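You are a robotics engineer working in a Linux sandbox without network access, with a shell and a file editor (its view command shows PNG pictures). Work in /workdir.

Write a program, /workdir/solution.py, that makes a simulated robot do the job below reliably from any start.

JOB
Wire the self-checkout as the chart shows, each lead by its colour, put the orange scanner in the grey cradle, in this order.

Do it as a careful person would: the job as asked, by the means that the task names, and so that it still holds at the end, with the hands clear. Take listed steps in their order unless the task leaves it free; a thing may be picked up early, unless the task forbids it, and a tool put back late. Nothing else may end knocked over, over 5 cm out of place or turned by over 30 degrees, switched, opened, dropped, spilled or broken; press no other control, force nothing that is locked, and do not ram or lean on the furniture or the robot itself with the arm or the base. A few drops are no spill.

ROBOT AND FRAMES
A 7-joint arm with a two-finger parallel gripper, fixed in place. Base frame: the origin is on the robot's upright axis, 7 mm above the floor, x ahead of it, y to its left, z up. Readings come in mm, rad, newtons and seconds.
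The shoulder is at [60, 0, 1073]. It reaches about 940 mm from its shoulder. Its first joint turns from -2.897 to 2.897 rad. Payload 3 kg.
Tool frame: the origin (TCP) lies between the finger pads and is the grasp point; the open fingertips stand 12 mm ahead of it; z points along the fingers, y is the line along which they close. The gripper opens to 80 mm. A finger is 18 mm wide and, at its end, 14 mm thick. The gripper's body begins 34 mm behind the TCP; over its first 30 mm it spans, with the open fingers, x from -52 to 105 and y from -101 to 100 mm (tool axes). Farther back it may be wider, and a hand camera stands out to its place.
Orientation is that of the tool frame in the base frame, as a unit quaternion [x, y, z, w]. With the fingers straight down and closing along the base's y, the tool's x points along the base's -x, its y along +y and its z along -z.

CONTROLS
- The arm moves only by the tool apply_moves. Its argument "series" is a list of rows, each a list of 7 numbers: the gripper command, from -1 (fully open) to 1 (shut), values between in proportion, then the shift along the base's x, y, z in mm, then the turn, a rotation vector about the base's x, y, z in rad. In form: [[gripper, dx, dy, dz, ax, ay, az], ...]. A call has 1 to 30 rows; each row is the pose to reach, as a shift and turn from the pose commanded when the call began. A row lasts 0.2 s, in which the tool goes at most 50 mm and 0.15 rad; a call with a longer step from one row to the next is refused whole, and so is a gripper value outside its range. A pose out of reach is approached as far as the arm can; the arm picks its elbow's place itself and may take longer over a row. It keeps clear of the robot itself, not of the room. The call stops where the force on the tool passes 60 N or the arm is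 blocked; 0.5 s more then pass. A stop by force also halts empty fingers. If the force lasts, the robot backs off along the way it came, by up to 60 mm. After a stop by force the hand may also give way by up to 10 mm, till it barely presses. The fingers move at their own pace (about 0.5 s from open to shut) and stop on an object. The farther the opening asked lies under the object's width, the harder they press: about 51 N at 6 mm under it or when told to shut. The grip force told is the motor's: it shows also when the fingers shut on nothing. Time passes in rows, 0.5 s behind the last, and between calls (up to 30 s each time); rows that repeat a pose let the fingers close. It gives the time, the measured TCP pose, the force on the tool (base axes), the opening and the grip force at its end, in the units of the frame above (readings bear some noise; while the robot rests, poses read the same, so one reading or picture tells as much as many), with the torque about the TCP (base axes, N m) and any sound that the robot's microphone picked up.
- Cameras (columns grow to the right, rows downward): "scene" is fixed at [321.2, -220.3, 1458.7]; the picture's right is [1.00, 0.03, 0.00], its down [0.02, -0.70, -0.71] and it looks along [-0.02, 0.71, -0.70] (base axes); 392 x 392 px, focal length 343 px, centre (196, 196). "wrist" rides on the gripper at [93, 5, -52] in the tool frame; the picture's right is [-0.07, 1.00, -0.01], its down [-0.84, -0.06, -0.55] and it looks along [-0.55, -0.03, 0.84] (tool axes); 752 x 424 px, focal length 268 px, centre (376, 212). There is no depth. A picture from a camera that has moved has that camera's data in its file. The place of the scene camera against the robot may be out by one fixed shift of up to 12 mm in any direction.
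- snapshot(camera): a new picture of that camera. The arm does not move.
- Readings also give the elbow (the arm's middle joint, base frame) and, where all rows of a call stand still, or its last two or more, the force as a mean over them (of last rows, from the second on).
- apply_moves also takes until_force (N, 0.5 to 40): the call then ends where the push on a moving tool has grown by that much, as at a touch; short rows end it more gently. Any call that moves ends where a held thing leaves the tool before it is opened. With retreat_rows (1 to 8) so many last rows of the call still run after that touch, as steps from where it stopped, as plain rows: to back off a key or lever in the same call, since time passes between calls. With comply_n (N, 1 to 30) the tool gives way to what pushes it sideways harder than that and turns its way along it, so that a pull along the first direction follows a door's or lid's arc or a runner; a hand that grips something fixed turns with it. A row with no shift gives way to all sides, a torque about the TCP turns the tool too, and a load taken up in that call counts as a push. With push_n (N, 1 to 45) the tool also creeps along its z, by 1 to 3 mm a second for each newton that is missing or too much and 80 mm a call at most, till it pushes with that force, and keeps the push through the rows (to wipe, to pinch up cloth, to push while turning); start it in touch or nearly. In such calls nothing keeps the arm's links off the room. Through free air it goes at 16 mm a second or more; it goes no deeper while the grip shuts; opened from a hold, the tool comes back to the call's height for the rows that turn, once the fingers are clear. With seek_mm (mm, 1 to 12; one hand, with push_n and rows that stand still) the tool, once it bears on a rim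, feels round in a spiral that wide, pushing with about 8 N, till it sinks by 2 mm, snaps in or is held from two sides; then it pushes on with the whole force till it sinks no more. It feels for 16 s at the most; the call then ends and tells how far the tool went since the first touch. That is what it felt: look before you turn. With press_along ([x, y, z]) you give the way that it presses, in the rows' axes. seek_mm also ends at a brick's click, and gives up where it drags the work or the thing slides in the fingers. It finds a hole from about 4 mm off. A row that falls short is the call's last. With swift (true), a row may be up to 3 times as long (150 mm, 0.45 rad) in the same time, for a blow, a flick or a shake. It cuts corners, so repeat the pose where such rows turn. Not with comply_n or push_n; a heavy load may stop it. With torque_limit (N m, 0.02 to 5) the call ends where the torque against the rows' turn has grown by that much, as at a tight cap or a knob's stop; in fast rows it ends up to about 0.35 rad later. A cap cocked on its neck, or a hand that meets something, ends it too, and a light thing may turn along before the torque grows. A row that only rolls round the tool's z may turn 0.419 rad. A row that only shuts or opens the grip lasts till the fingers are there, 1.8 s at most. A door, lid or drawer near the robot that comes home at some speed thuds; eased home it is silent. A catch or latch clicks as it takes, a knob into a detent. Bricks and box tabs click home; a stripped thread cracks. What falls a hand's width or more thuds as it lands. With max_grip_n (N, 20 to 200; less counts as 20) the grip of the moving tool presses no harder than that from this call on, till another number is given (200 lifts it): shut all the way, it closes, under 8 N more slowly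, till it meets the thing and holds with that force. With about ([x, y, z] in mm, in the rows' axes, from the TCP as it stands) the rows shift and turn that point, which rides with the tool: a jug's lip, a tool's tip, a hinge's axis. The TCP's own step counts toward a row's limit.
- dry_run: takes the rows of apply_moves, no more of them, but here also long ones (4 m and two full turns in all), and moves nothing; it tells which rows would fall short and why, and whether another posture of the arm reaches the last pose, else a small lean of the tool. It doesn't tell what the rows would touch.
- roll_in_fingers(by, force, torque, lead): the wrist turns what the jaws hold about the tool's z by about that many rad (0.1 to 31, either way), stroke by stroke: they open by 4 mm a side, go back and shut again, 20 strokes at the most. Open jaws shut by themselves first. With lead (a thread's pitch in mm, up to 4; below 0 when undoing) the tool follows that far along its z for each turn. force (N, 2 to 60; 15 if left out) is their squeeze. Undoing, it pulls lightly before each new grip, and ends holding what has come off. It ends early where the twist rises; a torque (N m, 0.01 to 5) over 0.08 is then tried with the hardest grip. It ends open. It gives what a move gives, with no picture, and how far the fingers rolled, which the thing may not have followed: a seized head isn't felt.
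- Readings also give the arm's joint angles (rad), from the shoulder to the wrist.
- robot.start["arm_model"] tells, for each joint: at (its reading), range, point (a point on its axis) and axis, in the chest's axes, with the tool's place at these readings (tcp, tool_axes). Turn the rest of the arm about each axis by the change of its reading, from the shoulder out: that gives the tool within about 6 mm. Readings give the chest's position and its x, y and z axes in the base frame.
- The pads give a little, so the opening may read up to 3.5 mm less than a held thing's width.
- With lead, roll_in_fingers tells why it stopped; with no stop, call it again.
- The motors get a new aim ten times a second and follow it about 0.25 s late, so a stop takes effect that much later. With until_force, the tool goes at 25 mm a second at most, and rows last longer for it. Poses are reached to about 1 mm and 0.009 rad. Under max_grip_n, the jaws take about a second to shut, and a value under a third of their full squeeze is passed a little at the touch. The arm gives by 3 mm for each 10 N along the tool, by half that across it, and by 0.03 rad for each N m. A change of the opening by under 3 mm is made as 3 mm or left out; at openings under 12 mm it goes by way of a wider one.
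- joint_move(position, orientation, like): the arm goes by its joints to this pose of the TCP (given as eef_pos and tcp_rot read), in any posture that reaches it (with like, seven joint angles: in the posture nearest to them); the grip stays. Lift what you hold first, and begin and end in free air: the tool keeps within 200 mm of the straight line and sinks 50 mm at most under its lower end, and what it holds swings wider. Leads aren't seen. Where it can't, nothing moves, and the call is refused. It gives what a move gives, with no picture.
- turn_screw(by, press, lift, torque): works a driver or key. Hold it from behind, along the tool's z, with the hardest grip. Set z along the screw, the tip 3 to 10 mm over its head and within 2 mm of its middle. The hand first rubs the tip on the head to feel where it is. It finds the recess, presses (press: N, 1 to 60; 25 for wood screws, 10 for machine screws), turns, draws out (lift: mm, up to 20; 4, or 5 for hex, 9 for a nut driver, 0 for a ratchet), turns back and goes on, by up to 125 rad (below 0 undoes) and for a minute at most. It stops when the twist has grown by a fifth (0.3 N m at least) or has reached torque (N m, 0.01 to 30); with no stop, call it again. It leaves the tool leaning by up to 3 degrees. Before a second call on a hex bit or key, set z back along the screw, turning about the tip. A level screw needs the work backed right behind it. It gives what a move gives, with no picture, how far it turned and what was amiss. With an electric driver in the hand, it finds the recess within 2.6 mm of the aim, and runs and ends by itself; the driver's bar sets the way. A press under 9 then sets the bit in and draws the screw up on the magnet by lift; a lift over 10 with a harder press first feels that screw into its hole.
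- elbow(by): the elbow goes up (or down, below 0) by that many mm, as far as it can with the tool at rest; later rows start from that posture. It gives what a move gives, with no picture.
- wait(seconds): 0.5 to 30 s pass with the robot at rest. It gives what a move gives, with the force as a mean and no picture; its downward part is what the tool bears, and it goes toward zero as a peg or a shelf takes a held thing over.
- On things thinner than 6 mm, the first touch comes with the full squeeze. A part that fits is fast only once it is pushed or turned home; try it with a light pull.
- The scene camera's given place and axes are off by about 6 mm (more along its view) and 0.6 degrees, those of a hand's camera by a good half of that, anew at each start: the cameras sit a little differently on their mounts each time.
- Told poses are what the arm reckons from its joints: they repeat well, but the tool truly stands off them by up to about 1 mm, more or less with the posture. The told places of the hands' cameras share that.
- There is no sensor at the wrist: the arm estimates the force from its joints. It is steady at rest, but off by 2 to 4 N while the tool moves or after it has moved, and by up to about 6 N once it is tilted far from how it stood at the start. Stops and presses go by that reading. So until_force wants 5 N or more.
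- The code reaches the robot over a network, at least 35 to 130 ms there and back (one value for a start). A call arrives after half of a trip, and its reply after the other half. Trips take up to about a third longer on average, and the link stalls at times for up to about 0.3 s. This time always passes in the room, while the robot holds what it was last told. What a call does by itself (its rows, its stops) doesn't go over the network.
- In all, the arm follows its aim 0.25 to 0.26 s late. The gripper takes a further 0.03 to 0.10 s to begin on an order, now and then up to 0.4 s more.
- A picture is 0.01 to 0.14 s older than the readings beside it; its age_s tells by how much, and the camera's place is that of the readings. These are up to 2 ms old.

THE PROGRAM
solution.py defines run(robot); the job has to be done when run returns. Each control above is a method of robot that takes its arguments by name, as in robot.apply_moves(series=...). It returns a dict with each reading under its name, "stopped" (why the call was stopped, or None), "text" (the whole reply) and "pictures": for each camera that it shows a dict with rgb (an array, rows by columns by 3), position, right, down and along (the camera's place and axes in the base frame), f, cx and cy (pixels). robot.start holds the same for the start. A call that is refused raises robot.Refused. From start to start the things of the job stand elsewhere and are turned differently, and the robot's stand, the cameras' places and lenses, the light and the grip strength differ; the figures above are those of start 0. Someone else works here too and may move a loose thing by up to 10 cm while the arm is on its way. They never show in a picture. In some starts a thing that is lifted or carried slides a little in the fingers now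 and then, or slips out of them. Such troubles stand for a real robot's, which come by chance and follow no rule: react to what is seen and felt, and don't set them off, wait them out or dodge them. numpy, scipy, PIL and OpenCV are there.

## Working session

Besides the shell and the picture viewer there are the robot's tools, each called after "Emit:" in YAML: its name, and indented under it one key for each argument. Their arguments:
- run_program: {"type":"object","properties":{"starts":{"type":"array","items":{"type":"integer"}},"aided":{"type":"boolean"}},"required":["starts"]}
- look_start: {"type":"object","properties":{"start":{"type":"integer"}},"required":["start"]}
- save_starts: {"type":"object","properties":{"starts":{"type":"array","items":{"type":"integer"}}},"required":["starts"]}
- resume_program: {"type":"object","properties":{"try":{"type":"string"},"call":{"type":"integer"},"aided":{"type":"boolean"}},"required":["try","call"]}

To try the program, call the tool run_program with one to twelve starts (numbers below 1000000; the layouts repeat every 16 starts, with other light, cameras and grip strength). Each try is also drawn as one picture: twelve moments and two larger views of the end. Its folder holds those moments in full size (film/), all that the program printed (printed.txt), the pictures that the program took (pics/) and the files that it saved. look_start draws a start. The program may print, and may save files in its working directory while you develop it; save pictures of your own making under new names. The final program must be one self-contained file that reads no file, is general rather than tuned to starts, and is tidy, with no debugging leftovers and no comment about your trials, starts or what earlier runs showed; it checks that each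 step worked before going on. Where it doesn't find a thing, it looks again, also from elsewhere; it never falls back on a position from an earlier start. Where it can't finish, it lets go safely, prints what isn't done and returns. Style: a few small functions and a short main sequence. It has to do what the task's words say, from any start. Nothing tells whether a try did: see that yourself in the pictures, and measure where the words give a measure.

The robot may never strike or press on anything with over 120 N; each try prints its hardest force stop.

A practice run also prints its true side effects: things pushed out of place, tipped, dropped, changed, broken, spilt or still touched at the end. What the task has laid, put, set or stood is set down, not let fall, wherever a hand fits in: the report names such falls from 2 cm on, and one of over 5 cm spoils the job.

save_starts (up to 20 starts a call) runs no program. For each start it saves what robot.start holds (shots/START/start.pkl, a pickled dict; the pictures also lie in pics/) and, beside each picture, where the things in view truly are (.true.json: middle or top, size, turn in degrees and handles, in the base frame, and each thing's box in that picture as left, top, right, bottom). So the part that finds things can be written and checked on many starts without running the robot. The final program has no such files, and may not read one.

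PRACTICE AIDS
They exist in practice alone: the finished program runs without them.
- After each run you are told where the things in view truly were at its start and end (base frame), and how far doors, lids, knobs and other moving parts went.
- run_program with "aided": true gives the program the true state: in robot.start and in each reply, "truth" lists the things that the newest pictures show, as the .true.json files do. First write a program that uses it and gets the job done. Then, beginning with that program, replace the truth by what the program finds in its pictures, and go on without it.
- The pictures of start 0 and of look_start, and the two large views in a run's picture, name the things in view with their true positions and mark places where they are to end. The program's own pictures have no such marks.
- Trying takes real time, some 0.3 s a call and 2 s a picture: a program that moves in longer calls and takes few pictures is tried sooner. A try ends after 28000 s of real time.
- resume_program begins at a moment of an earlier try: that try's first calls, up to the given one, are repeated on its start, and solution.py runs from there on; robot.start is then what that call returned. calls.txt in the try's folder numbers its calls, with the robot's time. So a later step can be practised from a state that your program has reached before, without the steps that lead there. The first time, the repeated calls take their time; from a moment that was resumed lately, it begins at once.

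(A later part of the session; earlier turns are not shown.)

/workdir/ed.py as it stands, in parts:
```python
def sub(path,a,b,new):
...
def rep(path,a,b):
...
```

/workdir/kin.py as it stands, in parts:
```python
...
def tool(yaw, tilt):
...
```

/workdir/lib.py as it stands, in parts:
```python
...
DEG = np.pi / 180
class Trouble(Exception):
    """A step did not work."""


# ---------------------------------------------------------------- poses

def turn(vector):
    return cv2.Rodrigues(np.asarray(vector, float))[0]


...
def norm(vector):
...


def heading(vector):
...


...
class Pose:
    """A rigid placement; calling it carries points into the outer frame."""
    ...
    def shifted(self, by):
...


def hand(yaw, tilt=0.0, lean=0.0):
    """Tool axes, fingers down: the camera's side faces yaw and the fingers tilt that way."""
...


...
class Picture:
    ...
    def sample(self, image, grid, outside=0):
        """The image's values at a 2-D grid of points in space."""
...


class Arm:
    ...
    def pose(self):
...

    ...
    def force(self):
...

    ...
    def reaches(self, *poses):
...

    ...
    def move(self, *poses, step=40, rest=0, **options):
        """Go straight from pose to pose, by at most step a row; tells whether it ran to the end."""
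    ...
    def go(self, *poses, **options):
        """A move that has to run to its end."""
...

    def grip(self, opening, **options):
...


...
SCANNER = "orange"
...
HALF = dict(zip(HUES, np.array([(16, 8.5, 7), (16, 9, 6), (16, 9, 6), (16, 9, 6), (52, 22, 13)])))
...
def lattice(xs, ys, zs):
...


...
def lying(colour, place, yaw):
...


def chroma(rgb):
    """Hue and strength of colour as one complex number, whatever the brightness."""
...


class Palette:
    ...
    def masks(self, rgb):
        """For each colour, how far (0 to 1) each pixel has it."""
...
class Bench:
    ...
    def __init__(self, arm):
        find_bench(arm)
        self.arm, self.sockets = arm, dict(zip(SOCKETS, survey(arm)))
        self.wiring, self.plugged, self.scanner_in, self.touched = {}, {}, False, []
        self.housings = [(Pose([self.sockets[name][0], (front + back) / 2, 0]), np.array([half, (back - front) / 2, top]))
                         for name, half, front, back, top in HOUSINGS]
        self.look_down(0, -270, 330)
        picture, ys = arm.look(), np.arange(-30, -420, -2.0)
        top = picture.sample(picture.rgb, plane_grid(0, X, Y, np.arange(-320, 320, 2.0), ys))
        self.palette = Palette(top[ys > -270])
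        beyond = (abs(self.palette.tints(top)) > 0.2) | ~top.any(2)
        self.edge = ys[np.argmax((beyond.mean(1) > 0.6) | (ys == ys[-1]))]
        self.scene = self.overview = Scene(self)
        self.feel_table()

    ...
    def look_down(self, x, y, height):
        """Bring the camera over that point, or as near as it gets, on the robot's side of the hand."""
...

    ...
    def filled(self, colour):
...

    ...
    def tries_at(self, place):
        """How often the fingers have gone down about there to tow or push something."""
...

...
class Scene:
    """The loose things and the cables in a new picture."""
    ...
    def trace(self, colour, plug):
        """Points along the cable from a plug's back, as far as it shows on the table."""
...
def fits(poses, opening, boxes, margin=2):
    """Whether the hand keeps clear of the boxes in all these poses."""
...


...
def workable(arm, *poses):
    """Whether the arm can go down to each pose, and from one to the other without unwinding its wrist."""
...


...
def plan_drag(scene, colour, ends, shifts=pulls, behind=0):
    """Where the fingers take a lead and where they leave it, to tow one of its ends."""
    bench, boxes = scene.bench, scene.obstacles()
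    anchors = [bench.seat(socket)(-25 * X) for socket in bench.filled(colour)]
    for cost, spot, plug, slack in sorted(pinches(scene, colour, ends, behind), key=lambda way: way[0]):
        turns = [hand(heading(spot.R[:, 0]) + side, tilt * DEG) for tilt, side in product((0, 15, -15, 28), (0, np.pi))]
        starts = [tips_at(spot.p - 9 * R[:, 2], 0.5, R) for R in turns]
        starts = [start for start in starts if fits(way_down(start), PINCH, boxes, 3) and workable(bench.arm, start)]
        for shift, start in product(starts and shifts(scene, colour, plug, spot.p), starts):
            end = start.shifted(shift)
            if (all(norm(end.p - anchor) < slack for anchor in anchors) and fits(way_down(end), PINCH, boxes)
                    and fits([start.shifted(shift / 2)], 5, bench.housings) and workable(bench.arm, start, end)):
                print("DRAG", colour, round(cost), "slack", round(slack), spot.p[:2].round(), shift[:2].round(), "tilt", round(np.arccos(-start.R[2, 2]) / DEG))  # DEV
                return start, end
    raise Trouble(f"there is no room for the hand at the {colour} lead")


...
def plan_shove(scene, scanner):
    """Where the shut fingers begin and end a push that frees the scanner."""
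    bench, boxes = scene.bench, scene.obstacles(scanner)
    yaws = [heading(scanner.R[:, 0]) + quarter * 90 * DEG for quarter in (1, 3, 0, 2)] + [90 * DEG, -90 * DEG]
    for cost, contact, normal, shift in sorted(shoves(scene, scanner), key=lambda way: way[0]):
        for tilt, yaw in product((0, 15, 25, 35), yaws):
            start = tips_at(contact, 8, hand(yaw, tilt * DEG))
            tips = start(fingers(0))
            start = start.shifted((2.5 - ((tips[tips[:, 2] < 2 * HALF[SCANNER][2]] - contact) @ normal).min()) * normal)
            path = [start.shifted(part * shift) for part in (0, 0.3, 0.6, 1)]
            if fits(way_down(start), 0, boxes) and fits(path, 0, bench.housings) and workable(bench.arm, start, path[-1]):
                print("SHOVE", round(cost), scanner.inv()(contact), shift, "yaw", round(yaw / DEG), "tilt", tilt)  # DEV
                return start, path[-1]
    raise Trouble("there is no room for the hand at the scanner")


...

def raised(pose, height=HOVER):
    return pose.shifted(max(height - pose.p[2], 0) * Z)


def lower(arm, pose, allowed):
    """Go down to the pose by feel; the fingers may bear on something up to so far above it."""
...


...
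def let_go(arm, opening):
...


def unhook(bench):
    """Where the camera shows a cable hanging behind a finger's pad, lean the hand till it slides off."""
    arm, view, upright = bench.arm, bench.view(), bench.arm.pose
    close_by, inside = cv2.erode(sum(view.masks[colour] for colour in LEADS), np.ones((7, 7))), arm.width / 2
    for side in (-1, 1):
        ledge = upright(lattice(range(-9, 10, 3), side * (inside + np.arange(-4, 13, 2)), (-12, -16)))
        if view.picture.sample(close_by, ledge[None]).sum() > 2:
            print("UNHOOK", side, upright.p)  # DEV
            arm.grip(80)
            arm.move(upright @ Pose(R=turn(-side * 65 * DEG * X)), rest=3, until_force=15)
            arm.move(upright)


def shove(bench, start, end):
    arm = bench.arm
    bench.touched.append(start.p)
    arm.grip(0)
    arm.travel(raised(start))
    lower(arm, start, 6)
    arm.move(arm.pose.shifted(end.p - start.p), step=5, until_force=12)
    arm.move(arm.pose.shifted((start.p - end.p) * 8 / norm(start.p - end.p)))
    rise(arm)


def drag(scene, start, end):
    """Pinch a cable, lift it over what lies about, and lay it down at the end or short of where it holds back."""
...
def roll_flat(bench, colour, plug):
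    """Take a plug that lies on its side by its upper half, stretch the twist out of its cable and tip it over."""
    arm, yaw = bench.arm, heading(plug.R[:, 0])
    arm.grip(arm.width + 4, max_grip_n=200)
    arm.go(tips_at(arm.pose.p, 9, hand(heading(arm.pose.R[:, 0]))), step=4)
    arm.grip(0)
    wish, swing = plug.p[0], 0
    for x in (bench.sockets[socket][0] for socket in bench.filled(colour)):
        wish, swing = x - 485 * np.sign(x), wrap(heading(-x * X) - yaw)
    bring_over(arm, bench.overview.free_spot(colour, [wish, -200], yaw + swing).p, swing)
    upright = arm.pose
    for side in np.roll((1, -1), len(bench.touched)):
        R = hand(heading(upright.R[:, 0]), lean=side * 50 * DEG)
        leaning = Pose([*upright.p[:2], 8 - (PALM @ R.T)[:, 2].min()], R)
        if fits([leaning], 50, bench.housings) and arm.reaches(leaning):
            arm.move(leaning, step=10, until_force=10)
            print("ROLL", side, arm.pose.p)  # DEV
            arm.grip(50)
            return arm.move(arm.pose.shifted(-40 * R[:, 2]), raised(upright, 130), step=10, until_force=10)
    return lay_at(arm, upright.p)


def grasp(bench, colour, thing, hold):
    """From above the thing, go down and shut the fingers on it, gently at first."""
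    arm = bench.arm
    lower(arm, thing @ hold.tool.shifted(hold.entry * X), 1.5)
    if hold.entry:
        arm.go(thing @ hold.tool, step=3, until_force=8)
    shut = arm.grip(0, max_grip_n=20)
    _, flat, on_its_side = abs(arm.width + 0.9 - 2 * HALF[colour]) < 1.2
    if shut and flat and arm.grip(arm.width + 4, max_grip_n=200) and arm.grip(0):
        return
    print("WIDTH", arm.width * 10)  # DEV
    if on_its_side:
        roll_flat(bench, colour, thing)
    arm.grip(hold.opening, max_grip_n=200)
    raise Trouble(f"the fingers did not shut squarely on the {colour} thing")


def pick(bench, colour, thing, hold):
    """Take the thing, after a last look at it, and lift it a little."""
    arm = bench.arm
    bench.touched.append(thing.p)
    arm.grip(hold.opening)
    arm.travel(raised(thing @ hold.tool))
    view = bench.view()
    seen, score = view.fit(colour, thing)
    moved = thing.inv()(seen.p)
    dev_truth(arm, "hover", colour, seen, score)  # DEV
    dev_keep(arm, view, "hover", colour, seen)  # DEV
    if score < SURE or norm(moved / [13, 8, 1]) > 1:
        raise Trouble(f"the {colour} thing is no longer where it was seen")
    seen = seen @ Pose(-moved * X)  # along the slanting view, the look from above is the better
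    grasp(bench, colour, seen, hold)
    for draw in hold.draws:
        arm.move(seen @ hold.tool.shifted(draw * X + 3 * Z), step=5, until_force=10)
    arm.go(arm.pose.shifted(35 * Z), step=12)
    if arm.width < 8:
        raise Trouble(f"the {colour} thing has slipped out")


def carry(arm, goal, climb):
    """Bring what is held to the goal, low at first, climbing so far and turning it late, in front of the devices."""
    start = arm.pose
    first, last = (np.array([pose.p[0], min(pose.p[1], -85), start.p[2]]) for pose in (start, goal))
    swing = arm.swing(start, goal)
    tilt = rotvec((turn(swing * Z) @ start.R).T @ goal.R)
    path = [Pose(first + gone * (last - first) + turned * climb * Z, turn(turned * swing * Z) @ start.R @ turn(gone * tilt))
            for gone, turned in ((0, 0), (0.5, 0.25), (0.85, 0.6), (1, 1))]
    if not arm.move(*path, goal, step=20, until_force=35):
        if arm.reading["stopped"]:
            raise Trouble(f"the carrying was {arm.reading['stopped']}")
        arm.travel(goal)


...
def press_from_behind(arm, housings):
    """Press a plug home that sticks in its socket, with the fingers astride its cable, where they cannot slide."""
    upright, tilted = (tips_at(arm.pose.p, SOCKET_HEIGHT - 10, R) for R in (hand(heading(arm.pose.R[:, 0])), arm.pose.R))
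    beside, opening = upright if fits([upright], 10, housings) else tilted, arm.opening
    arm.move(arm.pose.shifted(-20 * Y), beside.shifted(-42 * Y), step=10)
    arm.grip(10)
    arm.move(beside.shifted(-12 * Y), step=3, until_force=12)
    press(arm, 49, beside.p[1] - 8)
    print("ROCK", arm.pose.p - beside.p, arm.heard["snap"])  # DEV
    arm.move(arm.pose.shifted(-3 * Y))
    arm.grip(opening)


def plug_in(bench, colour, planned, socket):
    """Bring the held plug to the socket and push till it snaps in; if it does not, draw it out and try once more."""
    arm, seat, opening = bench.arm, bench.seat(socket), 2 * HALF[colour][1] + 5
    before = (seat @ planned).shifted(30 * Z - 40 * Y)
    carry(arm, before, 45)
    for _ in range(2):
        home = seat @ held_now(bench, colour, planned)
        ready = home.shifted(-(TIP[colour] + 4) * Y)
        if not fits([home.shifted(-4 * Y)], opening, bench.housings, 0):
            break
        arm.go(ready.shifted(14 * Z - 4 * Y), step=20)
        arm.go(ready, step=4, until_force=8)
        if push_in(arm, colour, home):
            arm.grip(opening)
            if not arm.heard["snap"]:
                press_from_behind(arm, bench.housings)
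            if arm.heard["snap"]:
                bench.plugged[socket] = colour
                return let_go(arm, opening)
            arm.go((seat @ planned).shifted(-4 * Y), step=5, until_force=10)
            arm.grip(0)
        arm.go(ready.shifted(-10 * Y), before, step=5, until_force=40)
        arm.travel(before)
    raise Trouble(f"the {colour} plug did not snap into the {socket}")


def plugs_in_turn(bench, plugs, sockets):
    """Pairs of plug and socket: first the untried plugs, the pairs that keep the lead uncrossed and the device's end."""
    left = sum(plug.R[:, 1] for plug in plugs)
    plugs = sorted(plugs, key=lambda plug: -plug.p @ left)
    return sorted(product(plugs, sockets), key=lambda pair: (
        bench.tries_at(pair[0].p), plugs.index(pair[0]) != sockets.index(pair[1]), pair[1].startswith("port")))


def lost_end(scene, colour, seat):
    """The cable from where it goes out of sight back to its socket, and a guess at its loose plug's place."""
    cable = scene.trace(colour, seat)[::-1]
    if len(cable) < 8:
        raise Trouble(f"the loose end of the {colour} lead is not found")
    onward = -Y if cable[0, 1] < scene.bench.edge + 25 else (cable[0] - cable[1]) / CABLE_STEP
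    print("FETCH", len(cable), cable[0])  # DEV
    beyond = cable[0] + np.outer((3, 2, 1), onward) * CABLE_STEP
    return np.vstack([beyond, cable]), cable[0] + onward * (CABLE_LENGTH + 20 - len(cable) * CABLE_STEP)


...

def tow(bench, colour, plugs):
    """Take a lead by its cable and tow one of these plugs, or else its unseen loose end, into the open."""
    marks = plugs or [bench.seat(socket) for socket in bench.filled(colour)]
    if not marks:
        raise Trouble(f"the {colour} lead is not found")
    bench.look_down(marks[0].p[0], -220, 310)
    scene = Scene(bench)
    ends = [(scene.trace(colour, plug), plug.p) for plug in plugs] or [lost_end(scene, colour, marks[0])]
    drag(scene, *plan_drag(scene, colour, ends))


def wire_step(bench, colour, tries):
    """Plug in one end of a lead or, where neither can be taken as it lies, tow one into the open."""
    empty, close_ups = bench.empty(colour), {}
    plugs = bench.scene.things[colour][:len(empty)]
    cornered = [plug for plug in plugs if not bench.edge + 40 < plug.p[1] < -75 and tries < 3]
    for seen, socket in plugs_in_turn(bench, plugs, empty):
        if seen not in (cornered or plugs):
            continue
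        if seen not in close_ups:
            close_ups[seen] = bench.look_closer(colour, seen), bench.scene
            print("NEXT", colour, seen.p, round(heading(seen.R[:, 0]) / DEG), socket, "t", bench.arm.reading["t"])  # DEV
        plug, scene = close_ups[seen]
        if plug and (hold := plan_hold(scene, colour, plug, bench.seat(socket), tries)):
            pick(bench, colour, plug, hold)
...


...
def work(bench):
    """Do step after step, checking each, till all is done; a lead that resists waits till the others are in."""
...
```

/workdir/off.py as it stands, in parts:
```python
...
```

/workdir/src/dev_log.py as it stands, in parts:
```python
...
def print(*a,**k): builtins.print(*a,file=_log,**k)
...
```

```bash
cd /workdir && cat src/d_see.py && cat mk st sm rl seg ed.py && ./st runs/045*
```

```text
# ---------------------------------------------------------------- seeing plugs and the scanner

# Things go by their colour. Each has its x along its length, a plug's toward its metal tip.
SCANNER = "orange"
LEADS = ("blue", "yellow", "red", "green")
HUES = {"blue": 110, "yellow": 293, "red": 350, "green": 232, "orange": 328}
HALF = dict(zip(HUES, np.array([(16, 8.5, 7), (16, 9, 6), (16, 9, 6), (16, 9, 6), (52, 22, 13)])))
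TIP = {"blue": 13, "yellow": 9, "red": 9, "green": 9, "orange": 0}
TIP_TOP = {"blue": 4, "yellow": 3, "red": 3, "green": 3, "orange": 2}  # where the colour ends on the front
SURE = 0.45  # the least match of a thing that is there


def lattice(xs, ys, zs):
    return np.array(list(product(xs, ys, zs)), float)


def corners(half):
    return lattice(*np.outer(half, (-1, 1)))


def lying(colour, place, yaw):
    return Pose([place[0], place[1], HALF[colour][2]], turn(yaw * Z))


def chroma(rgb):
    """Hue and strength of colour as one complex number, whatever the brightness."""
    red, green, blue = np.moveaxis(np.float32(rgb), -1, 0)
    return (red - green + 1j * (blue - green)) / ((red + green + blue) / 3 + 15)


class Palette:
    """The colours of the table and the things in today's light, learnt from pixels of the table top."""

    def __init__(self, pixels):
        self.table, self.hues = np.median(pixels, (0, 1)), np.array(list(HUES.values())) * DEG
        tints = self.tints(pixels)
        tints = tints[abs(tints) > 0.45]
        for _ in range(4):
            nearest = abs(wrap(np.angle(tints)[:, None] - self.hues)).argmin(1)
            self.hues = np.angle([tints[nearest == k].sum() + np.exp(1j * hue) for k, hue in enumerate(self.hues)])

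    def tints(self, rgb):
        return chroma(rgb) - chroma(self.table)

    def masks(self, rgb):
        """For each colour, how far (0 to 1) each pixel has it."""
        tints = self.tints(cv2.GaussianBlur(rgb, (0, 0), 0.8))
        off = abs(wrap(np.angle(tints) - np.float32(self.hues)[:, None, None]))
        fits = (off == off.min(0)) & (off < 40 * DEG)
        return {colour: np.float32(np.clip(abs(tints) / (0.24 if colour == "blue" else 0.38) - 0.5, 0, 1) * fit)
                for colour, fit in zip(HUES, fits)}


@cache
def edge_points(colour):
    """Along a body's rounded edges: the rounding's centre and radius, the direction and the two faces."""
    edges = []
    for axis, a, b in product(range(3), (-1, 1), (-1, 1)):
        line, first, second = np.roll(np.eye(3), -axis, 0) * [[1], [a], [b]]
        corner = first + second
        for part in (np.linspace(-0.7, 0.7, 9), (-0.65, -0.5, 0.5, 0.65), (-0.4, 0, 0.4))[axis]:
            radius = 7 if colour == SCANNER else 2 + 2 * corner[0]
            centre = (part * line + corner) * HALF[colour] - radius * corner
            if corner[0] > 0 > corner[2]:
                centre, radius = [HALF[colour][0], centre[1], TIP_TOP[colour]], 0
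            edges.append((centre, [radius] * 3, line, first, second))
    return np.swapaxes(edges, 0, 1)


class View:
    """A picture sorted into the things' colours."""

    def __init__(self, picture, palette):
        self.picture, self.masks = picture, palette.masks(picture.rgb)

    def shows(self, colour, points):
        return self.picture.sample(self.masks[colour], points)

    def match(self, colour, places, axes, sharp=False):
        """How well the thing's outline fits the picture in each of many poses (1 at best)."""
        def shown(local, image=self.masks[colour]):
            return np.float32(self.picture.sample(image, local @ axes.transpose(0, 2, 1) + places[:, None]))

        def step(by, *image):
            return shown(centres + (radii - by) * out, *image) - shown(centres + (radii + by) * out, *image)

        centres, radii, lines, first, second = edge_points(colour)
        rays = np.einsum("nji,nj->ni", axes, self.picture.pose.p - places)[:, None] - centres
        out = np.cross(lines, rays)
        faces = np.sign((rays * first).sum(2)) + np.sign((rays * second).sum(2))
        outline, crease = (faces == 0) * norm(out), (faces > 0) * (radii[:, 0] == 0)
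        out *= (np.sign((out * (first + second)).sum(2)) / norm(out))[..., None]
        score = np.average(step(1) + step(3), 1, outline) / 2
        if sharp:
            abrupt = norm(step(0.35, self.picture.rgb)) / (norm(step(1.2, self.picture.rgb)) + 15)
            return 0.3 * score + 0.9 * (np.minimum(abrupt, 1) * (outline + crease)).sum(1) / ((outline + crease).sum(1) + 6)
        if colour == SCANNER:
            return score
        cable, beyond = (shown(lattice(end * np.array([19, 22, 25, 28]), [0], [0])).mean(1) for end in (-1, 1.2))
        body = shown(lattice([-10, -5, 0, 5, 10], [-3, 3], [0])).mean(1)
        return 0.75 * score + 0.25 * (cable - 0.5 * beyond) + 0.5 * (body - 1)

    def fit(self, colour, pose, spread=(3, 3, 0, 0, 0, 0.1), sharp=False):
        """The best pose near the given one, and its match; spread is along and about the thing's axes."""
        noise, mean, scatter = np.random.default_rng(0), np.zeros(6), np.eye(6)
        count, rounds = (600, 14) if sharp else (100, 6)
        for _ in range(rounds):
            trials = noise.multivariate_normal(mean, scatter, count) * np.sign(spread)
            shifts, turns = np.hsplit(trials * spread, 2)
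            scores = self.match(colour, pose(shifts), pose.R @ Rotation.from_rotvec(turns).as_matrix(), sharp)
            best = trials[np.argsort(0.003 * norm(trials) ** 2 - scores)[:count // 10]]
            mean, scatter = best.mean(0), (best - mean).T @ (best - mean) / len(best)
        shift, twist = np.split(mean * spread, 2)
        return pose @ Pose(shift, turn(twist)), scores.max()

    def find(self, colour, edge):
        """The poses of that colour's things between the table's edge and the devices, the surest first."""
        half = HALF[colour]
        grid = plane_grid(half[2] * Z, X, Y, np.arange(-620, 620, 2.25), np.arange(edge + 4, 0, 2.25))
        cover = ndimage.uniform_filter(self.shows(colour, grid), round(0.8 * half[1]))
        seeds = grid[::2, ::2][cover[::2, ::2] > (0.5 if colour == SCANNER else 0.7)]
        seeds = seeds[::len(seeds) // 400 + 1]
        if not len(seeds):
            return []
        yaws, found, kept = np.arange(0, 360, 15) * DEG, [], []
        scores = np.array([self.match(colour, seeds, np.tile(turn(yaw * Z), (len(seeds), 1, 1))) for yaw in yaws])
        while scores.max() > 0.15 and len(found) < 8:
            way, seed = np.unravel_index(scores.argmax(), scores.shape)
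            found.append(self.fit(colour, lying(colour, seeds[seed], yaws[way]), [half[1] / 3] * 2 + [0, 0, 0, 0.15]))
            scores[np.ix_(abs(wrap(yaws - yaws[way])) < 0.8, norm(seeds - seeds[seed]) < 1.3 * half[1])] = 0
        for pose, score in sorted(found, key=lambda item: -item[1]):
            if score > SURE and pose.p[1] < -8 and all((abs(other.inv()(pose.p)) > 1.6 * half).any() for other in kept):
                pose.score = score  # DEV
                kept.append(pose)
        return kept

#!/bin/bash
cd /workdir; cat src/a_base.py src/b_arm.py src/c_survey.py src/d_see.py src/e_bench.py src/f_plan.py src/g_act.py src/dev_log.py > solution.py; cp solution.py lib.py; sed -i "s/^_log=open.*/import sys; _log=sys.stdout/" lib.py; python3 -c "import lib"
#!/bin/bash
for r in "$@"; do echo -n "${r#*start}: "; grep -E "^(WIDTH|SHIFT|DRAG|SHOVE|FETCH|PUSH|RESULT|HOLD|ROCK|HOOKED|UNHOOK|CAUGHT|Trying)|thud|pop|passed its limit" $r/log.txt | awk '{ if($1=="WIDTH") printf "W%d ", $2/10+0.5; else if($1=="PUSH") printf "%s ", ($NF=="1"?"+":"-"); else if($1=="ROCK") printf "R%s ", ($NF=="1"?"+":"-"); else if($1=="RESULT") printf "=%s %s", $2,$3; else if($1=="HOLD") printf "%s", substr($2,1,1); else if($1=="DRAG") printf "D%s ", substr($2,1,1); else if($1=="SHIFT") printf "sh "; else if($1=="Trying") printf "!(%s %s) ", $(NF-1), $NF; else if($1 ~ /^#/) printf "<%s%s%s%s> ", $1, ($0~/thud/?" thud":""), ($0~/pop/?" pop":""), ($0~/passed/?" STOP":""); else printf "%s ", substr($1,1,1)}'; echo; done
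#!/usr/bin/env python3
# compact story of runs
import sys,re
for run in sys.argv[1:]:
    out=[];n=0
    for l in open(run+'/log.txt'):
        m=re.match(r' +#(\d+)',l); n=int(m[1]) if m else n
        if m:
            for k in ('pop','thud','crack'):
                if k in l: out.append('<'+k+'>')
            f=re.search(r'passed its limit at (\d+)',l)
            if f: out.append(f'<STOP {f[1]}N #{n}>')
            if 'out of reach' in l: out.append('<reach>')
        elif re.match(r'NEXT|WIDTH|ROCK|SLID|ONTOP|HOLD|SHOVE|PUSH|Trying|CRADLE|RESULT|SETDOWN|DRAG|FETCH|ROLL|SHIFT|HOOKED|CAUGHT|Not done| +REFUSED',l):
            l=re.sub(r'np.float64\((.*?)\)',r'\1',l.strip())
            if not l.startswith('CRADLE'): l=re.sub(r'-?\d+\.\d*',lambda m:str(round(float(m[0]))),l)
            l=re.sub(r' +',' ',l).replace('[ ','[').replace(' ]',']').replace('Trying again: ',f'!#{n} ').replace(' []','').replace('side 1 tilt ','A').replace('side -1 tilt ','B').replace('the ','').replace('card ','')
            l=re.sub(r'^HOLD \w+','H',l); l=re.sub(r' [67]\](.*) t \d+',r']\1',l); l=l.replace('NEXT',f'#{n}')
            if l.startswith('PUSH'): l='ok' if l.endswith('1') else l
            out.append(l[:64])
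    print(run.split('/')[-1],' | '.join(out))
#!/bin/bash
sed -E 's/t=[0-9.]+ \([0-9.]+\) //; s/apply //; s/,//g' $(ls -d runs/0* | tail -1)/log.txt | grep -v "END\|scene" | cut -c1-${1:-150}
#!/bin/bash
# seg run_start first last
awk -v a=$2 -v b=$3 'match($0,/^ +#[0-9]+/){n=substr($0,RSTART,RLENGTH); gsub(/[ #]/,"",n); n+=0} n>=a&&n<=b' /workdir/runs/*${1%_*}_start${1#*_}/log.txt | /workdir/lg | sed -E "s/apply t=[0-9.]+ //; s/ t=[0-9.]+//; s/'until_force': /uf/; s/changed by as much as was asked//; s/^ +//" | cut -c1-${4:-170}
def sub(path,a,b,new):
    path='/workdir/src/'+path+'.py'; s=open(path).read(); i=s.index(a); j=s.index(b,i) if b else len(s); open(path,'w').write(s[:i]+new+s[j:])
def rep(path,a,b):
    path='/workdir/src/'+path+'.py'; s=open(path).read(); assert a in s,(path,a); open(path,'w').write(s.replace(a,b))
128: oDg Dy U Dy U y+ y+ r+ r+ Db U b+ b+ g+ g+ o=8 True
129: S oDg U Dy y+ y+ r- R+ r+ Db !(blue lead) !(blue lead) Db b+ b- <#373 STOP> R+ g- R+ g+ o!(measured one)) o!(the fingers) o=8 True
130: oDg U Dy U y+ y+ r+ r+ b+ b!(on something) U b+ g!(measured one)) g+ gW19 !(green thing) U Dg g+ o=8 True
131: oDg U y+ Dy y+ r!(tool got)) r+ r+ bW21 !(blue thing) bW21 !(blue thing) Db b+ Db b!(measured one)) Db C U b<#362 pop> !(tool got) <#364 pop> U r+ rW19 !(red thing) rW19 !(red thing) Dr rW20 !(red thing) U rW20 !(red thing) U rW20 !(red thing) U Dr rW20 !(red thing) U rW20 !(red thing) U rW20 !(red thing) U F Db !(cable alone) F Db U b+ g+ Dg g+ rW20 !(red thing) U U rW21 !(red thing) U U Dr U rW20 !(red thing) U U rW20 !(red thing) U Dr U o=7 True
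132: oDg Dy y+ y+ r+ r+ b+ b+ g+ g+ o!(measured one) o!(measured one) o=8 True
134: S S oDg Dy y- R+ y+ Dr r+ !(red lead) !(red lead) !(red lead) !(red lead) Dr r- - !(port 1) rW12 !(red thing) rW12 !(red thing) rW12 !(red thing) rW12 !(red thing) Db b- R- + b- R- !(tool got)) !(blue lead) !(blue lead) !(blue lead) !(blue lead) !(blue lead) !(blue lead) !(blue lead) !(blue lead) !(blue lead) g- R+ g+ rW22 !(red thing) U U Dr rW12 !(red thing) rW12 !(red thing) rW12 !(red thing) Dr !(blue lead) !(blue lead) !(blue lead) !(blue lead) !(blue lead) !(blue lead) o=6 True
136: oDg !(cable alone) Dg U Dy !(cable alone) Dy y+ F Dy y+ r+ r+ Db b+ b+ g+ g!(tool got) Dg g+ o=8 True
137: S S oDg y+ Dy y+ r+ r- R+ b+ b+ g+ gW12 !(green thing) gW12 !(green thing) Dg !(cable alone) U Dg Dg gW13 !(green thing) gW13 !(green thing) Dg U gW21 !(green thing) gW21 !(green thing) Dg g+ o=8 True
140: oDg Dy y+ y+ r+ r+ Db U b+ b+ g+ g+ o=8 True
141: o!(measured one)) oDg 
```

View /workdir/start0/pics/000_scene.png

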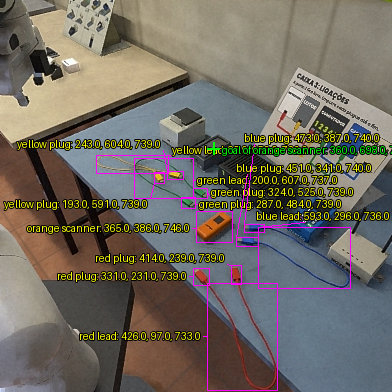

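```bash
cd /workdir && ls -t *.py | head -5; ls -t src | head; cat t20.py; for r in 046 047; do sed -E 's/t=[0-9.]+ \([0-9.]+\) //; s/apply //; s/,//g' runs/${r}*/log.txt | grep -v "END\|scene" | cut -c1-130 | head -24; done; ./seg 45_134 505 560 130 | grep -A7 ROCK
```

```text
lib.py
solution.py
t20.py
pv.py
t19.py
dev_log.py
g_act.py
f_plan.py
e_bench.py
d_see.py
a_base.py
c_survey.py
b_arm.py
x4.py
x3.py
from off import *
import builtins,re
def test(run,n,w):
    b=bench_of(run); p=pic(b,n); up=p.pose@b.arm.camera_fix.inv()@b.arm.mount.inv(); out=[]
    for th in (0.55,0.65):
        cb=cv2.erode(np.float32(abs(chroma(p.rgb))>th),np.ones((7,7)))
        out.append(max(round(float(p.sample(cb,up(lattice(range(-9,10,3),s*(w/2+np.arange(-4,13,2)),(-12,-16)))[None]).sum())) for s in (-1,1)))
    builtins.print(run[14:],n,*out,end='; ')
for run,ns,w in (('runs/036_start118',(101,113,131,145,159,436,444,529,554),20),('runs/043_start118',(7,),70),('runs/044_start118',(2,),80)):
    for n in ns: test(run,n,w)
builtins.print()
for r in sorted(glob.glob('runs/045_*')):
    seen=set()
    for l in open(r+'/log.txt'):
        if m:=re.match(r'\s+#(\d+) snap',l): n=int(m[1])
        if m:=re.search(r' w=([\d.]+)',l): w=float(m[1])
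        if l.startswith('UNHOOK') and n not in seen: seen.add(n); test(r,n,w)
   #1 snap wrist 
   #2 p=[-268.0 -134.5 14.8] F=[-0.3 -0.0 1.1] r=[-0.0 -0.0 -0.0] w=34.3/0.0 {} 1
   #3 p=[-267.8 -134.3 21.8] F=[0.1 -0.2 1.0] r=[-0.0 -0.0 -0.0] w=34.3/0.1 {} 2
   #4 p=[-267.7 -134.2 21.9] F=[-0.2 -0.2 1.4] r=[-0.0 -0.0 -0.0] w=17.9/18.0 {'max_grip_n': 20} 1
   #5 p=[-267.6 -134.0 21.6] F=[0.9 -1.7 6.5] r=[-0.0 -0.0 -0.0] w=17.9/17.7 {} 2
   #6 p=[-267.3 -133.4 19.8] F=[0.9 -1.0 7.5] r=[0.1 0.0 -0.2] w=17.5/14.8 {} 2
   #7 p=[-267.4 -133.2 19.8] F=[1.9 -2.6 14.1] r=[0.2 0.1 -0.2] w=17.3/19.0 {} 2
   #8 p=[-267.4 -133.0 19.7] F=[3.1 -4.5 19.8] r=[0.2 0.2 -0.1] w=17.3/18.0 {} 2
   #9 p=[-267.5 -132.9 19.8] F=[4.4 -6.7 25.4] r=[0.2 0.3 -0.1] w=17.3/18.6 {} 2
   #10 p=[-268.1 -132.5 16.7] F=[2.7 -4.1 24.4] r=[0.6 0.4 -0.2] w=17.3/18.9 {} 2
   #11 p=[-268.2 -132.3 16.7] F=[-0.8 0.5 0.6] r=[0.7 0.3 -0.2] w=17.3/18.2 {} 1
   #12 snap wrist 
   #13 p=[-268.2 -132.3 16.7] F=[-0.8 0.6 0.6] r=[0.0 0.0 0.0] w=16.8/57.2 {'max_grip_n': 200} 1
   #14 p=[-268.2 -132.3 16.7] F=[-0.8 0.6 0.4] r=[0.0 0.0 0.0] w=16.8/57.2 {} 1
   #15 p=[-268.2 -132.3 16.7] F=[-0.8 0.8 0.5] r=[0.0 0.0 0.0] w=16.8/57.5 {} 1
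   #16 p=[-268.1 -132.4 51.6] F=[0.5 -0.3 0.6] r=[0.1 -0.1 -0.0] w=16.8/57.7 {} 1
   #17 snap wrist 
  ~x red at [-268.1 -132.4 51.6] pitch -18.8 score 0.00 true-off [-2.9 -0.5 12.7] dyaw 180 tilt 90 h 12
   #18 joint p=[6.3 -146.5 257.4] F=[0.5 -0.2 0.8] r=[-32.7 -9.9 -32.8] w=16.8/57.7 {} 0
   #19 snap wrist 
RESULT 0 False 870.9
   #1 p=[135.2 -196.1 150.3] F=[-0.6 1.0 -0.2] r=[61.4 0.0 -0.1] w=11.2/27.0 {} 23 out of reach approached as far as the arm can: 
lean [61.39  0.09  0.2 ]
   #2 p=[134.9 -196.2 149.8] F=[0.3 1.1 0.4] r=[0.7 -0.1 0.1] w=11.2/27.3 {} 16 out of reach approached as far as the arm can: row
   #3 p=[135.3 -198.4 59.6] F=[-1.0 0.2 -0.6] r=[-43.4 0.2 -0.2] w=11.2/26.9 {'until_force': 7} 30
   #4 p=[135.6 -199.6 21.1] F=[-0.4 -1.0 0.0] r=[-19.2 0.1 -0.0] w=11.2/26.9 {'until_force': 7} 13
   #5 p=[135.5 -199.5 21.2] F=[-0.5 -1.0 0.3] r=[-0.2 0.1 -0.0] w=30.1/0.1 {} 1
   #6 snap wrist 
  ~x red at [135.5 -199.5 21.2] pitch 0.0 score 0.00 true-off [-23.5 -10.9 12.3] dyaw -7 tilt 90 h 18
   #7 p=[135.6 -199.5 21.2] F=[-0.4 -0.9 0.1] r=[-0.2 -0.1 -0.0] w=3.7/16.6 {'max_grip_n': 20} 1
   #8 p=[135.3 -196.1 156.4] F=[-0.2 -0.0 1.6] r=[-95.0 -0.4 -0.1] w=3.5/17.5 {} 25 the forearm leant on something up to 52 N hard
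lean [-94.97   0.25  -0.07]
   #9 p=[134.2 -199.7 35.3] F=[-1.0 0.3 -0.5] r=[94.8 0.1 0.1] w=3.5/16.4 {} 20 the forearm leant on something up to 8 N hardest p
   #10 p=[134.9 -199.4 21.5] F=[-0.2 1.3 -0.5] r=[-0.2 -0.2 -0.2] w=3.5/16.9 {'until_force': 7} 6 hardest press of base trunk or a
   #11 p=[134.8 -199.4 21.6] F=[-0.1 1.4 -0.1] r=[-0.2 -0.2 -0.2] w=29.7/0.1 {} 1 hardest press of base trunk or arm so far: 50 N 
   #12 snap wrist 
  ~x red at [134.8 -199.4 21.6] pitch 0.2 score 0.00 true-off [-27.8 -0.7 12.7] dyaw -7 tilt 90 h 18
   #13 p=[134.8 -199.4 21.6] F=[-0.1 1.6 -0.2] r=[-0.2 -0.2 -0.2] w=3.7/16.5 {'max_grip_n': 20} 1 hardest press of base trunk or a
   #14 p=[134.8 -199.4 21.6] F=[-0.2 1.4 -0.4] r=[-0.2 -0.2 -0.2] w=29.7/0.1 {} 1 hardest press of base trunk or arm so far: 50 N 
   #15 joint p=[-2.4 -144.6 253.8] F=[-0.4 -0.1 1.5] r=[-11.5 -12.0 -89.7] w=29.7/0.0 {} 0 hardest press of base trunk or arm so f
   #16 snap wrist 
RESULT 0 False 781.1
```

```bash
cd /workdir && grep -h -B4 -A7 "^ROCK.* 0$" runs/0[34]*/log.txt | ./lg | sed -E "s/apply t=[0-9.]+ //; s/ t=[0-9.]+//; s/'until_force': /uf/; s/^ +//" | cut -c1-120 | tail -42
```

```text
#432 p=[40.5 -23.2 38.3] F=[-1.6 1.0 -0.5] w=23.1/0.1 {uf10} 3
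#433 p=[40.5 -23.2 38.4] F=[-0.9 1.3 -0.3] w=0.0/35.5 1
#434 p=[40.1 -58.8 68.9] F=[0.1 2.3 0.6] w=0.0/35.8 {uf40} 12
#435 joint p=[40.1 -58.9 68.5] F=[-1.0 1.9 0.1] w=0.0/35.7 0
--
#9 p=[-346.5 -55.0 32.0] F=[4.3 -43.4 -0.5] r=[-1.5 -0.5 0.7] w=9.8/0.1 2 
#10 p=[-346.4 -54.8 31.7] F=[5.1 -48.3 -0.9] r=[-1.9 -0.6 0.8] w=9.8/0.0 1 
#11 p=[-346.5 -54.5 31.6] F=[3.8 -49.4 -1.8] r=[-2.0 -0.7 0.8] w=9.8/0.0 1 
#12 p=[-346.7 -57.3 30.3] F=[1.3 -10.9 1.6] r=[-2.2 -0.9 0.9] w=10.1/0.0 1 
ROCK [ -1.72 -32.35  -4.1 ] 0
#13 p=[-346.9 -59.9 30.4] F=[0.3 -3.5 1.2] r=[-0.2 -0.2 0.1] w=10.1/0.0 1 
#14 p=[-346.2 -59.0 30.2] F=[-0.1 0.3 0.0] r=[-0.0 0.0 0.0] w=23.0/0.1 1 
#15 p=[-346.3 -59.1 30.3] F=[-0.2 0.3 0.0] r=[-0.0 0.0 0.0] w=23.0/0.1 1 
#16 p=[-346.7 -58.2 169.8] F=[0.3 0.3 0.7] r=[-0.0 0.0 0.0] w=23.0/0.0 {uf10} 7 
#17 joint p=[-0.6 -144.1 257.8] F=[0.6 -1.4 -0.2] r=[-28.7 2.3 -0.8] w=23.0/0.0 0 
scene b(88,-10,-111/63) b(371,-12,-121/57) y(-44,-9,-70/59) r(-86,-10,-70/62) r(-373,-12,-73/61) g(-147,-197,-4/93)
--
#498 p=[343.1 -51.4 38.0] F=[0.7 -0.9 -0.3] w=10.3/0.0 4
#499 p=[343.5 -49.3 37.0] F=[0.8 -8.7 0.1] w=10.3/0.1 4
#500 p=[343.5 -49.3 37.1] F=[0.9 -8.5 0.1] w=10.3/0.1 4 out of reach approached as far as the arm can: row 1 (row 1: joi
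#501 p=[343.5 -49.3 37.0] F=[1.0 -8.6 0.2] w=10.3/0.1 1
ROCK [ -1.69 -21.42   5.  ] 0
#502 p=[343.3 -49.4 37.6] F=[1.3 -2.7 0.3] w=10.6/0.1 1
#503 p=[342.4 -48.5 37.0] F=[0.4 0.4 0.8] w=21.6/0.0 1
#504 p=[344.7 -24.3 38.9] F=[2.0 0.7 0.4] w=21.6/0.2 {uf10} 5
#505 p=[344.4 -24.2 38.8] F=[2.0 0.4 0.5] w=16.5/26.6 1
#506 p=[344.6 -60.0 68.4] F=[0.8 2.1 -3.6] w=16.5/26.8 {uf40} 12
REFUSED joint_move it found no way there; nothing moved {'position': [556.6746636519107 -335.91639650399134 814.77306030
#507 p=[344.6 -60.0 68.9] F=[-0.0 2.0 -2.8] w=16.5/26.7 2
--
#563 p=[79.4 -44.4 37.5] F=[-1.2 -38.9 6.5] w=9.9/0.0 4
#564 p=[79.4 -44.3 37.5] F=[-0.5 -45.8 9.5] w=9.9/0.0 2
#565 p=[79.4 -44.3 37.5] F=[-1.4 -51.0 15.2] w=9.9/0.0 2
#566 p=[79.6 -44.7 38.4] F=[0.3 -3.0 2.0] w=10.1/0.1 1
ROCK [ -0.25 -15.4    4.4 ] 0
#567 p=[79.8 -47.1 39.0] F=[0.2 1.0 0.8] w=10.3/0.1 1
#568 p=[79.9 -47.1 39.0] F=[0.2 1.3 0.9] w=22.4/0.1 1
#569 p=[80.6 -23.2 41.4] F=[2.8 0.2 0.9] w=22.4/0.1 {uf10} 5
#570 p=[80.6 -23.3 41.5] F=[4.5 -2.6 1.7] w=16.3/26.5 1
#571 p=[80.0 -24.4 41.6] F=[2.0 3.0 1.1] w=16.3/26.3 {uf40} 12 stopped in row 5:  changed by as much as was asked
Trying again: a move ended early (stopped in row 5:  changed by as much as was asked
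#572 p=[80.0 -24.7 41.2] F=[0.7 2.0 2.4] w=16.3/26.9 {uf10} 24 stopped in row 2:  changed by as much as was asked
```

```bash
cd /workdir && cp -r src src_v4 && cat > e1.py <<'EOF'
from ed import *
rep('d_see','return np.array(list(product(xs, ys, zs)), float)','return np.array(list(product(xs, ys, zs)), float).reshape(-1, 3)')
sub('g_act','def unhook(bench)','def shove(','''def unhook(bench):
    """Where the camera shows a cable hanging behind a finger's pad, lean the hand till it slides off."""
    arm, view, upright = bench.arm, bench.view(), bench.arm.pose
    coloured = np.float32((abs(chroma(view.picture.rgb)) > 0.55) | (view.masks["blue"] > 0.9))
    close_by, inside = cv2.erode(coloured, np.ones((7, 7))), arm.width / 2
    for side in (-1, 1):
        ledge = upright(lattice(range(-9, 10, 3), side * (inside + np.arange(-4, 13, 2)), (-12, -16)))
        if view.picture.sample(close_by, ledge[None]).sum() > 2:
            print("UNHOOK", side, upright.p)  # DEV
            leaning = [Pose(upright.p, turn(swing * DEG * Z) @ upright.R @ turn(-side * 65 * DEG * X)) for swing in SWINGS]
            arm.grip(80)
            arm.move(next((pose for pose in leaning if workable(arm, upright, pose)), upright), rest=3, until_force=15)
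            arm.move(upright)


''')
rep('g_act','def raised(pose','SWINGS = (0, 30, -30, 60, -60, 90, -90)  # turns about the vertical that may bring a leaning hand within reach\n\n\ndef raised(pose')
rep('g_act','''    upright = arm.pose
    for side in np.roll((1, -1), len(bench.touched)):
        R = hand(heading(upright.R[:, 0]), lean=side * 50 * DEG)
''','''    upright, bench.lean = arm.pose, -bench.lean
    for side, swing in product((1, -1), SWINGS):
        R = hand(heading(upright.R[:, 0]) + swing * DEG, lean=side * bench.lean)
''')
rep('g_act','and arm.reaches(leaning):','and workable(arm, upright, leaning):')
rep('g_act','print("ROLL", side, arm.pose.p)','print("ROLL", side * bench.lean / DEG, swing, arm.pose.p)')
rep('e_bench','self.wiring, self.plugged, self.scanner_in, self.touched = {}, {}, False, []','self.wiring, self.plugged, self.scanner_in, self.touched, self.lean = {}, {}, False, [], 50 * DEG')
sub('g_act','def grasp(','def pick(','''def flatten(arm):
    """Take a plug that lies half tipped over lightly by its top, and press it flat on the table."""
    hold = arm.pose
    arm.grip(arm.width + 4)
    arm.go(hold.shifted(7 * Z))
    arm.grip(0)
    for height in range(4, -15, -3):
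        if arm.force[2] < 32 and arm.pose.p[2] > hold.p[2] + 2.5:
            arm.go(hold.shifted(height * Z), step=2)
    arm.move(arm.pose)
    print("FLAT", arm.pose.p - hold.p, arm.width)  # DEV


def grasp(bench, colour, thing, hold):
    """From above the thing, go down and shut the fingers on it, gently at first."""
    arm, (_, flat, on_its_side) = bench.arm, 2 * HALF[colour] - 0.9
    lower(arm, thing @ hold.tool.shifted(hold.entry * X), 1.5)
    if hold.entry:
        arm.go(thing @ hold.tool, step=3, until_force=8)
    shut = arm.grip(0, max_grip_n=20)
    if shut and colour != SCANNER and 1.2 <= arm.width - flat < 5:
        print("WIDTH", arm.width * 10)  # DEV
        flatten(arm)
    if shut and abs(arm.width - flat) < 1.2 and arm.grip(0, max_grip_n=200):
        return
    print("WIDTH", arm.width * 10)  # DEV
    if colour != SCANNER and abs(arm.width - on_its_side) < 1.2:
        roll_flat(bench, colour, thing)
    arm.grip(hold.opening, max_grip_n=200)
    raise Trouble(f"the fingers did not shut squarely on the {colour} thing")


''')
rep('g_act','step=20, until_force=35','step=20, until_force=24')
rep('g_act','upright if fits([upright], 10, housings) else tilted, arm.opening','upright if fits([upright], 10, housings) and arm.reaches(upright) else tilted, arm.opening')
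rep('g_act','''            if arm.heard["snap"]:
                bench.plugged[socket] = colour
                return let_go(arm, opening)
            arm.go((seat @ planned).shifted(-4 * Y), step=5, until_force=10)
            arm.grip(0)
        arm.go(ready.shifted(-10 * Y), before, step=5, until_force=40)
''','''            if arm.heard["snap"] or holds_fast(arm, home):
                bench.plugged[socket] = colour
                return let_go(arm, opening)
        arm.go(ready.shifted(-10 * Y), before, step=5, until_force=40)
''')
rep('g_act','def plug_in(','''def holds_fast(arm, home):
    """Take a plug in its socket again and try it with a light pull."""
    arm.go(home.shifted(-3 * Y), step=5, until_force=10)
    arm.grip(0)
    fast = not arm.move(home.shifted(-12 * Y), step=1, until_force=14) and arm.reading["stopped"]
    print("FAST", bool(fast), arm.pose.p - home.p)  # DEV
    return fast


def plug_in(''')
sub('g_act','def plugs_in_turn(','def lost_end(','''def plugs_in_turn(bench, plugs, sockets):
    """Pairs of plug and socket: first the untried plugs, and the short ways, which leave the other end lying."""
    return sorted(product(plugs, sockets), key=lambda pair: (bench.tries_at(pair[0].p), norm(pair[0].p - bench.sockets[pair[1]])))


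''')
sub('g_act','def tow(','def wire_step(','''def tow(bench, colour, plugs):
    """Take a lead by its cable and tow one of these plugs, or else the end that leads on from its socket, into the open."""
    seats = [bench.seat(socket) for socket in bench.filled(colour)]
    if not plugs + seats:
        raise Trouble(f"the {colour} lead is not found")
    bench.look_down((plugs + seats)[0].p[0], -220, 310)
    scene = Scene(bench)
    for flip in (0, np.pi):
        with suppress(NoRoom):
            ends = [(scene.trace(colour, plug @ Pose(R=turn(flip * Z))), plug.p) for plug in plugs]
            return drag(scene, *plan_drag(scene, colour, ends))
    for seat in seats:
        bench.look_down(seat.p[0], -220, 310)
    scene = Scene(bench)
    return drag(scene, *plan_drag(scene, colour, [lost_end(scene, colour, seat) for seat in seats]))


''')
rep('f_plan','raise Trouble(f"there is no room for the hand at the {colour} lead")','raise NoRoom(f"there is no room for the hand at the {colour} lead")')
rep('f_plan','raise Trouble("there is no room for the hand at the scanner")','raise NoRoom("there is no room for the hand at the scanner")')
rep('a_base','''    """A step did not work."""
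''','''    """A step did not work."""


class NoRoom(Trouble):
    """The hand does not fit where a step needs it."""
''')
EOF
python3 e1.py && ./mk && sed -i 's/|HOOKED|UNHOOK|CAUGHT|Trying)/|HOOKED|UNHOOK|CAUGHT|FLAT|FAST|Trying)/; s/else if(\$1=="SHIFT")/else if($1=="FLAT") printf "fl "; else if($1=="FAST") printf "fast:%s ", $2; else if($1=="SHIFT")/' st && sed -i 's/NEXT|WIDTH/NEXT|FLAT|FAST|WIDTH/' sm && grep -c FLAT st sm
```

```text
st:1
sm:1
```

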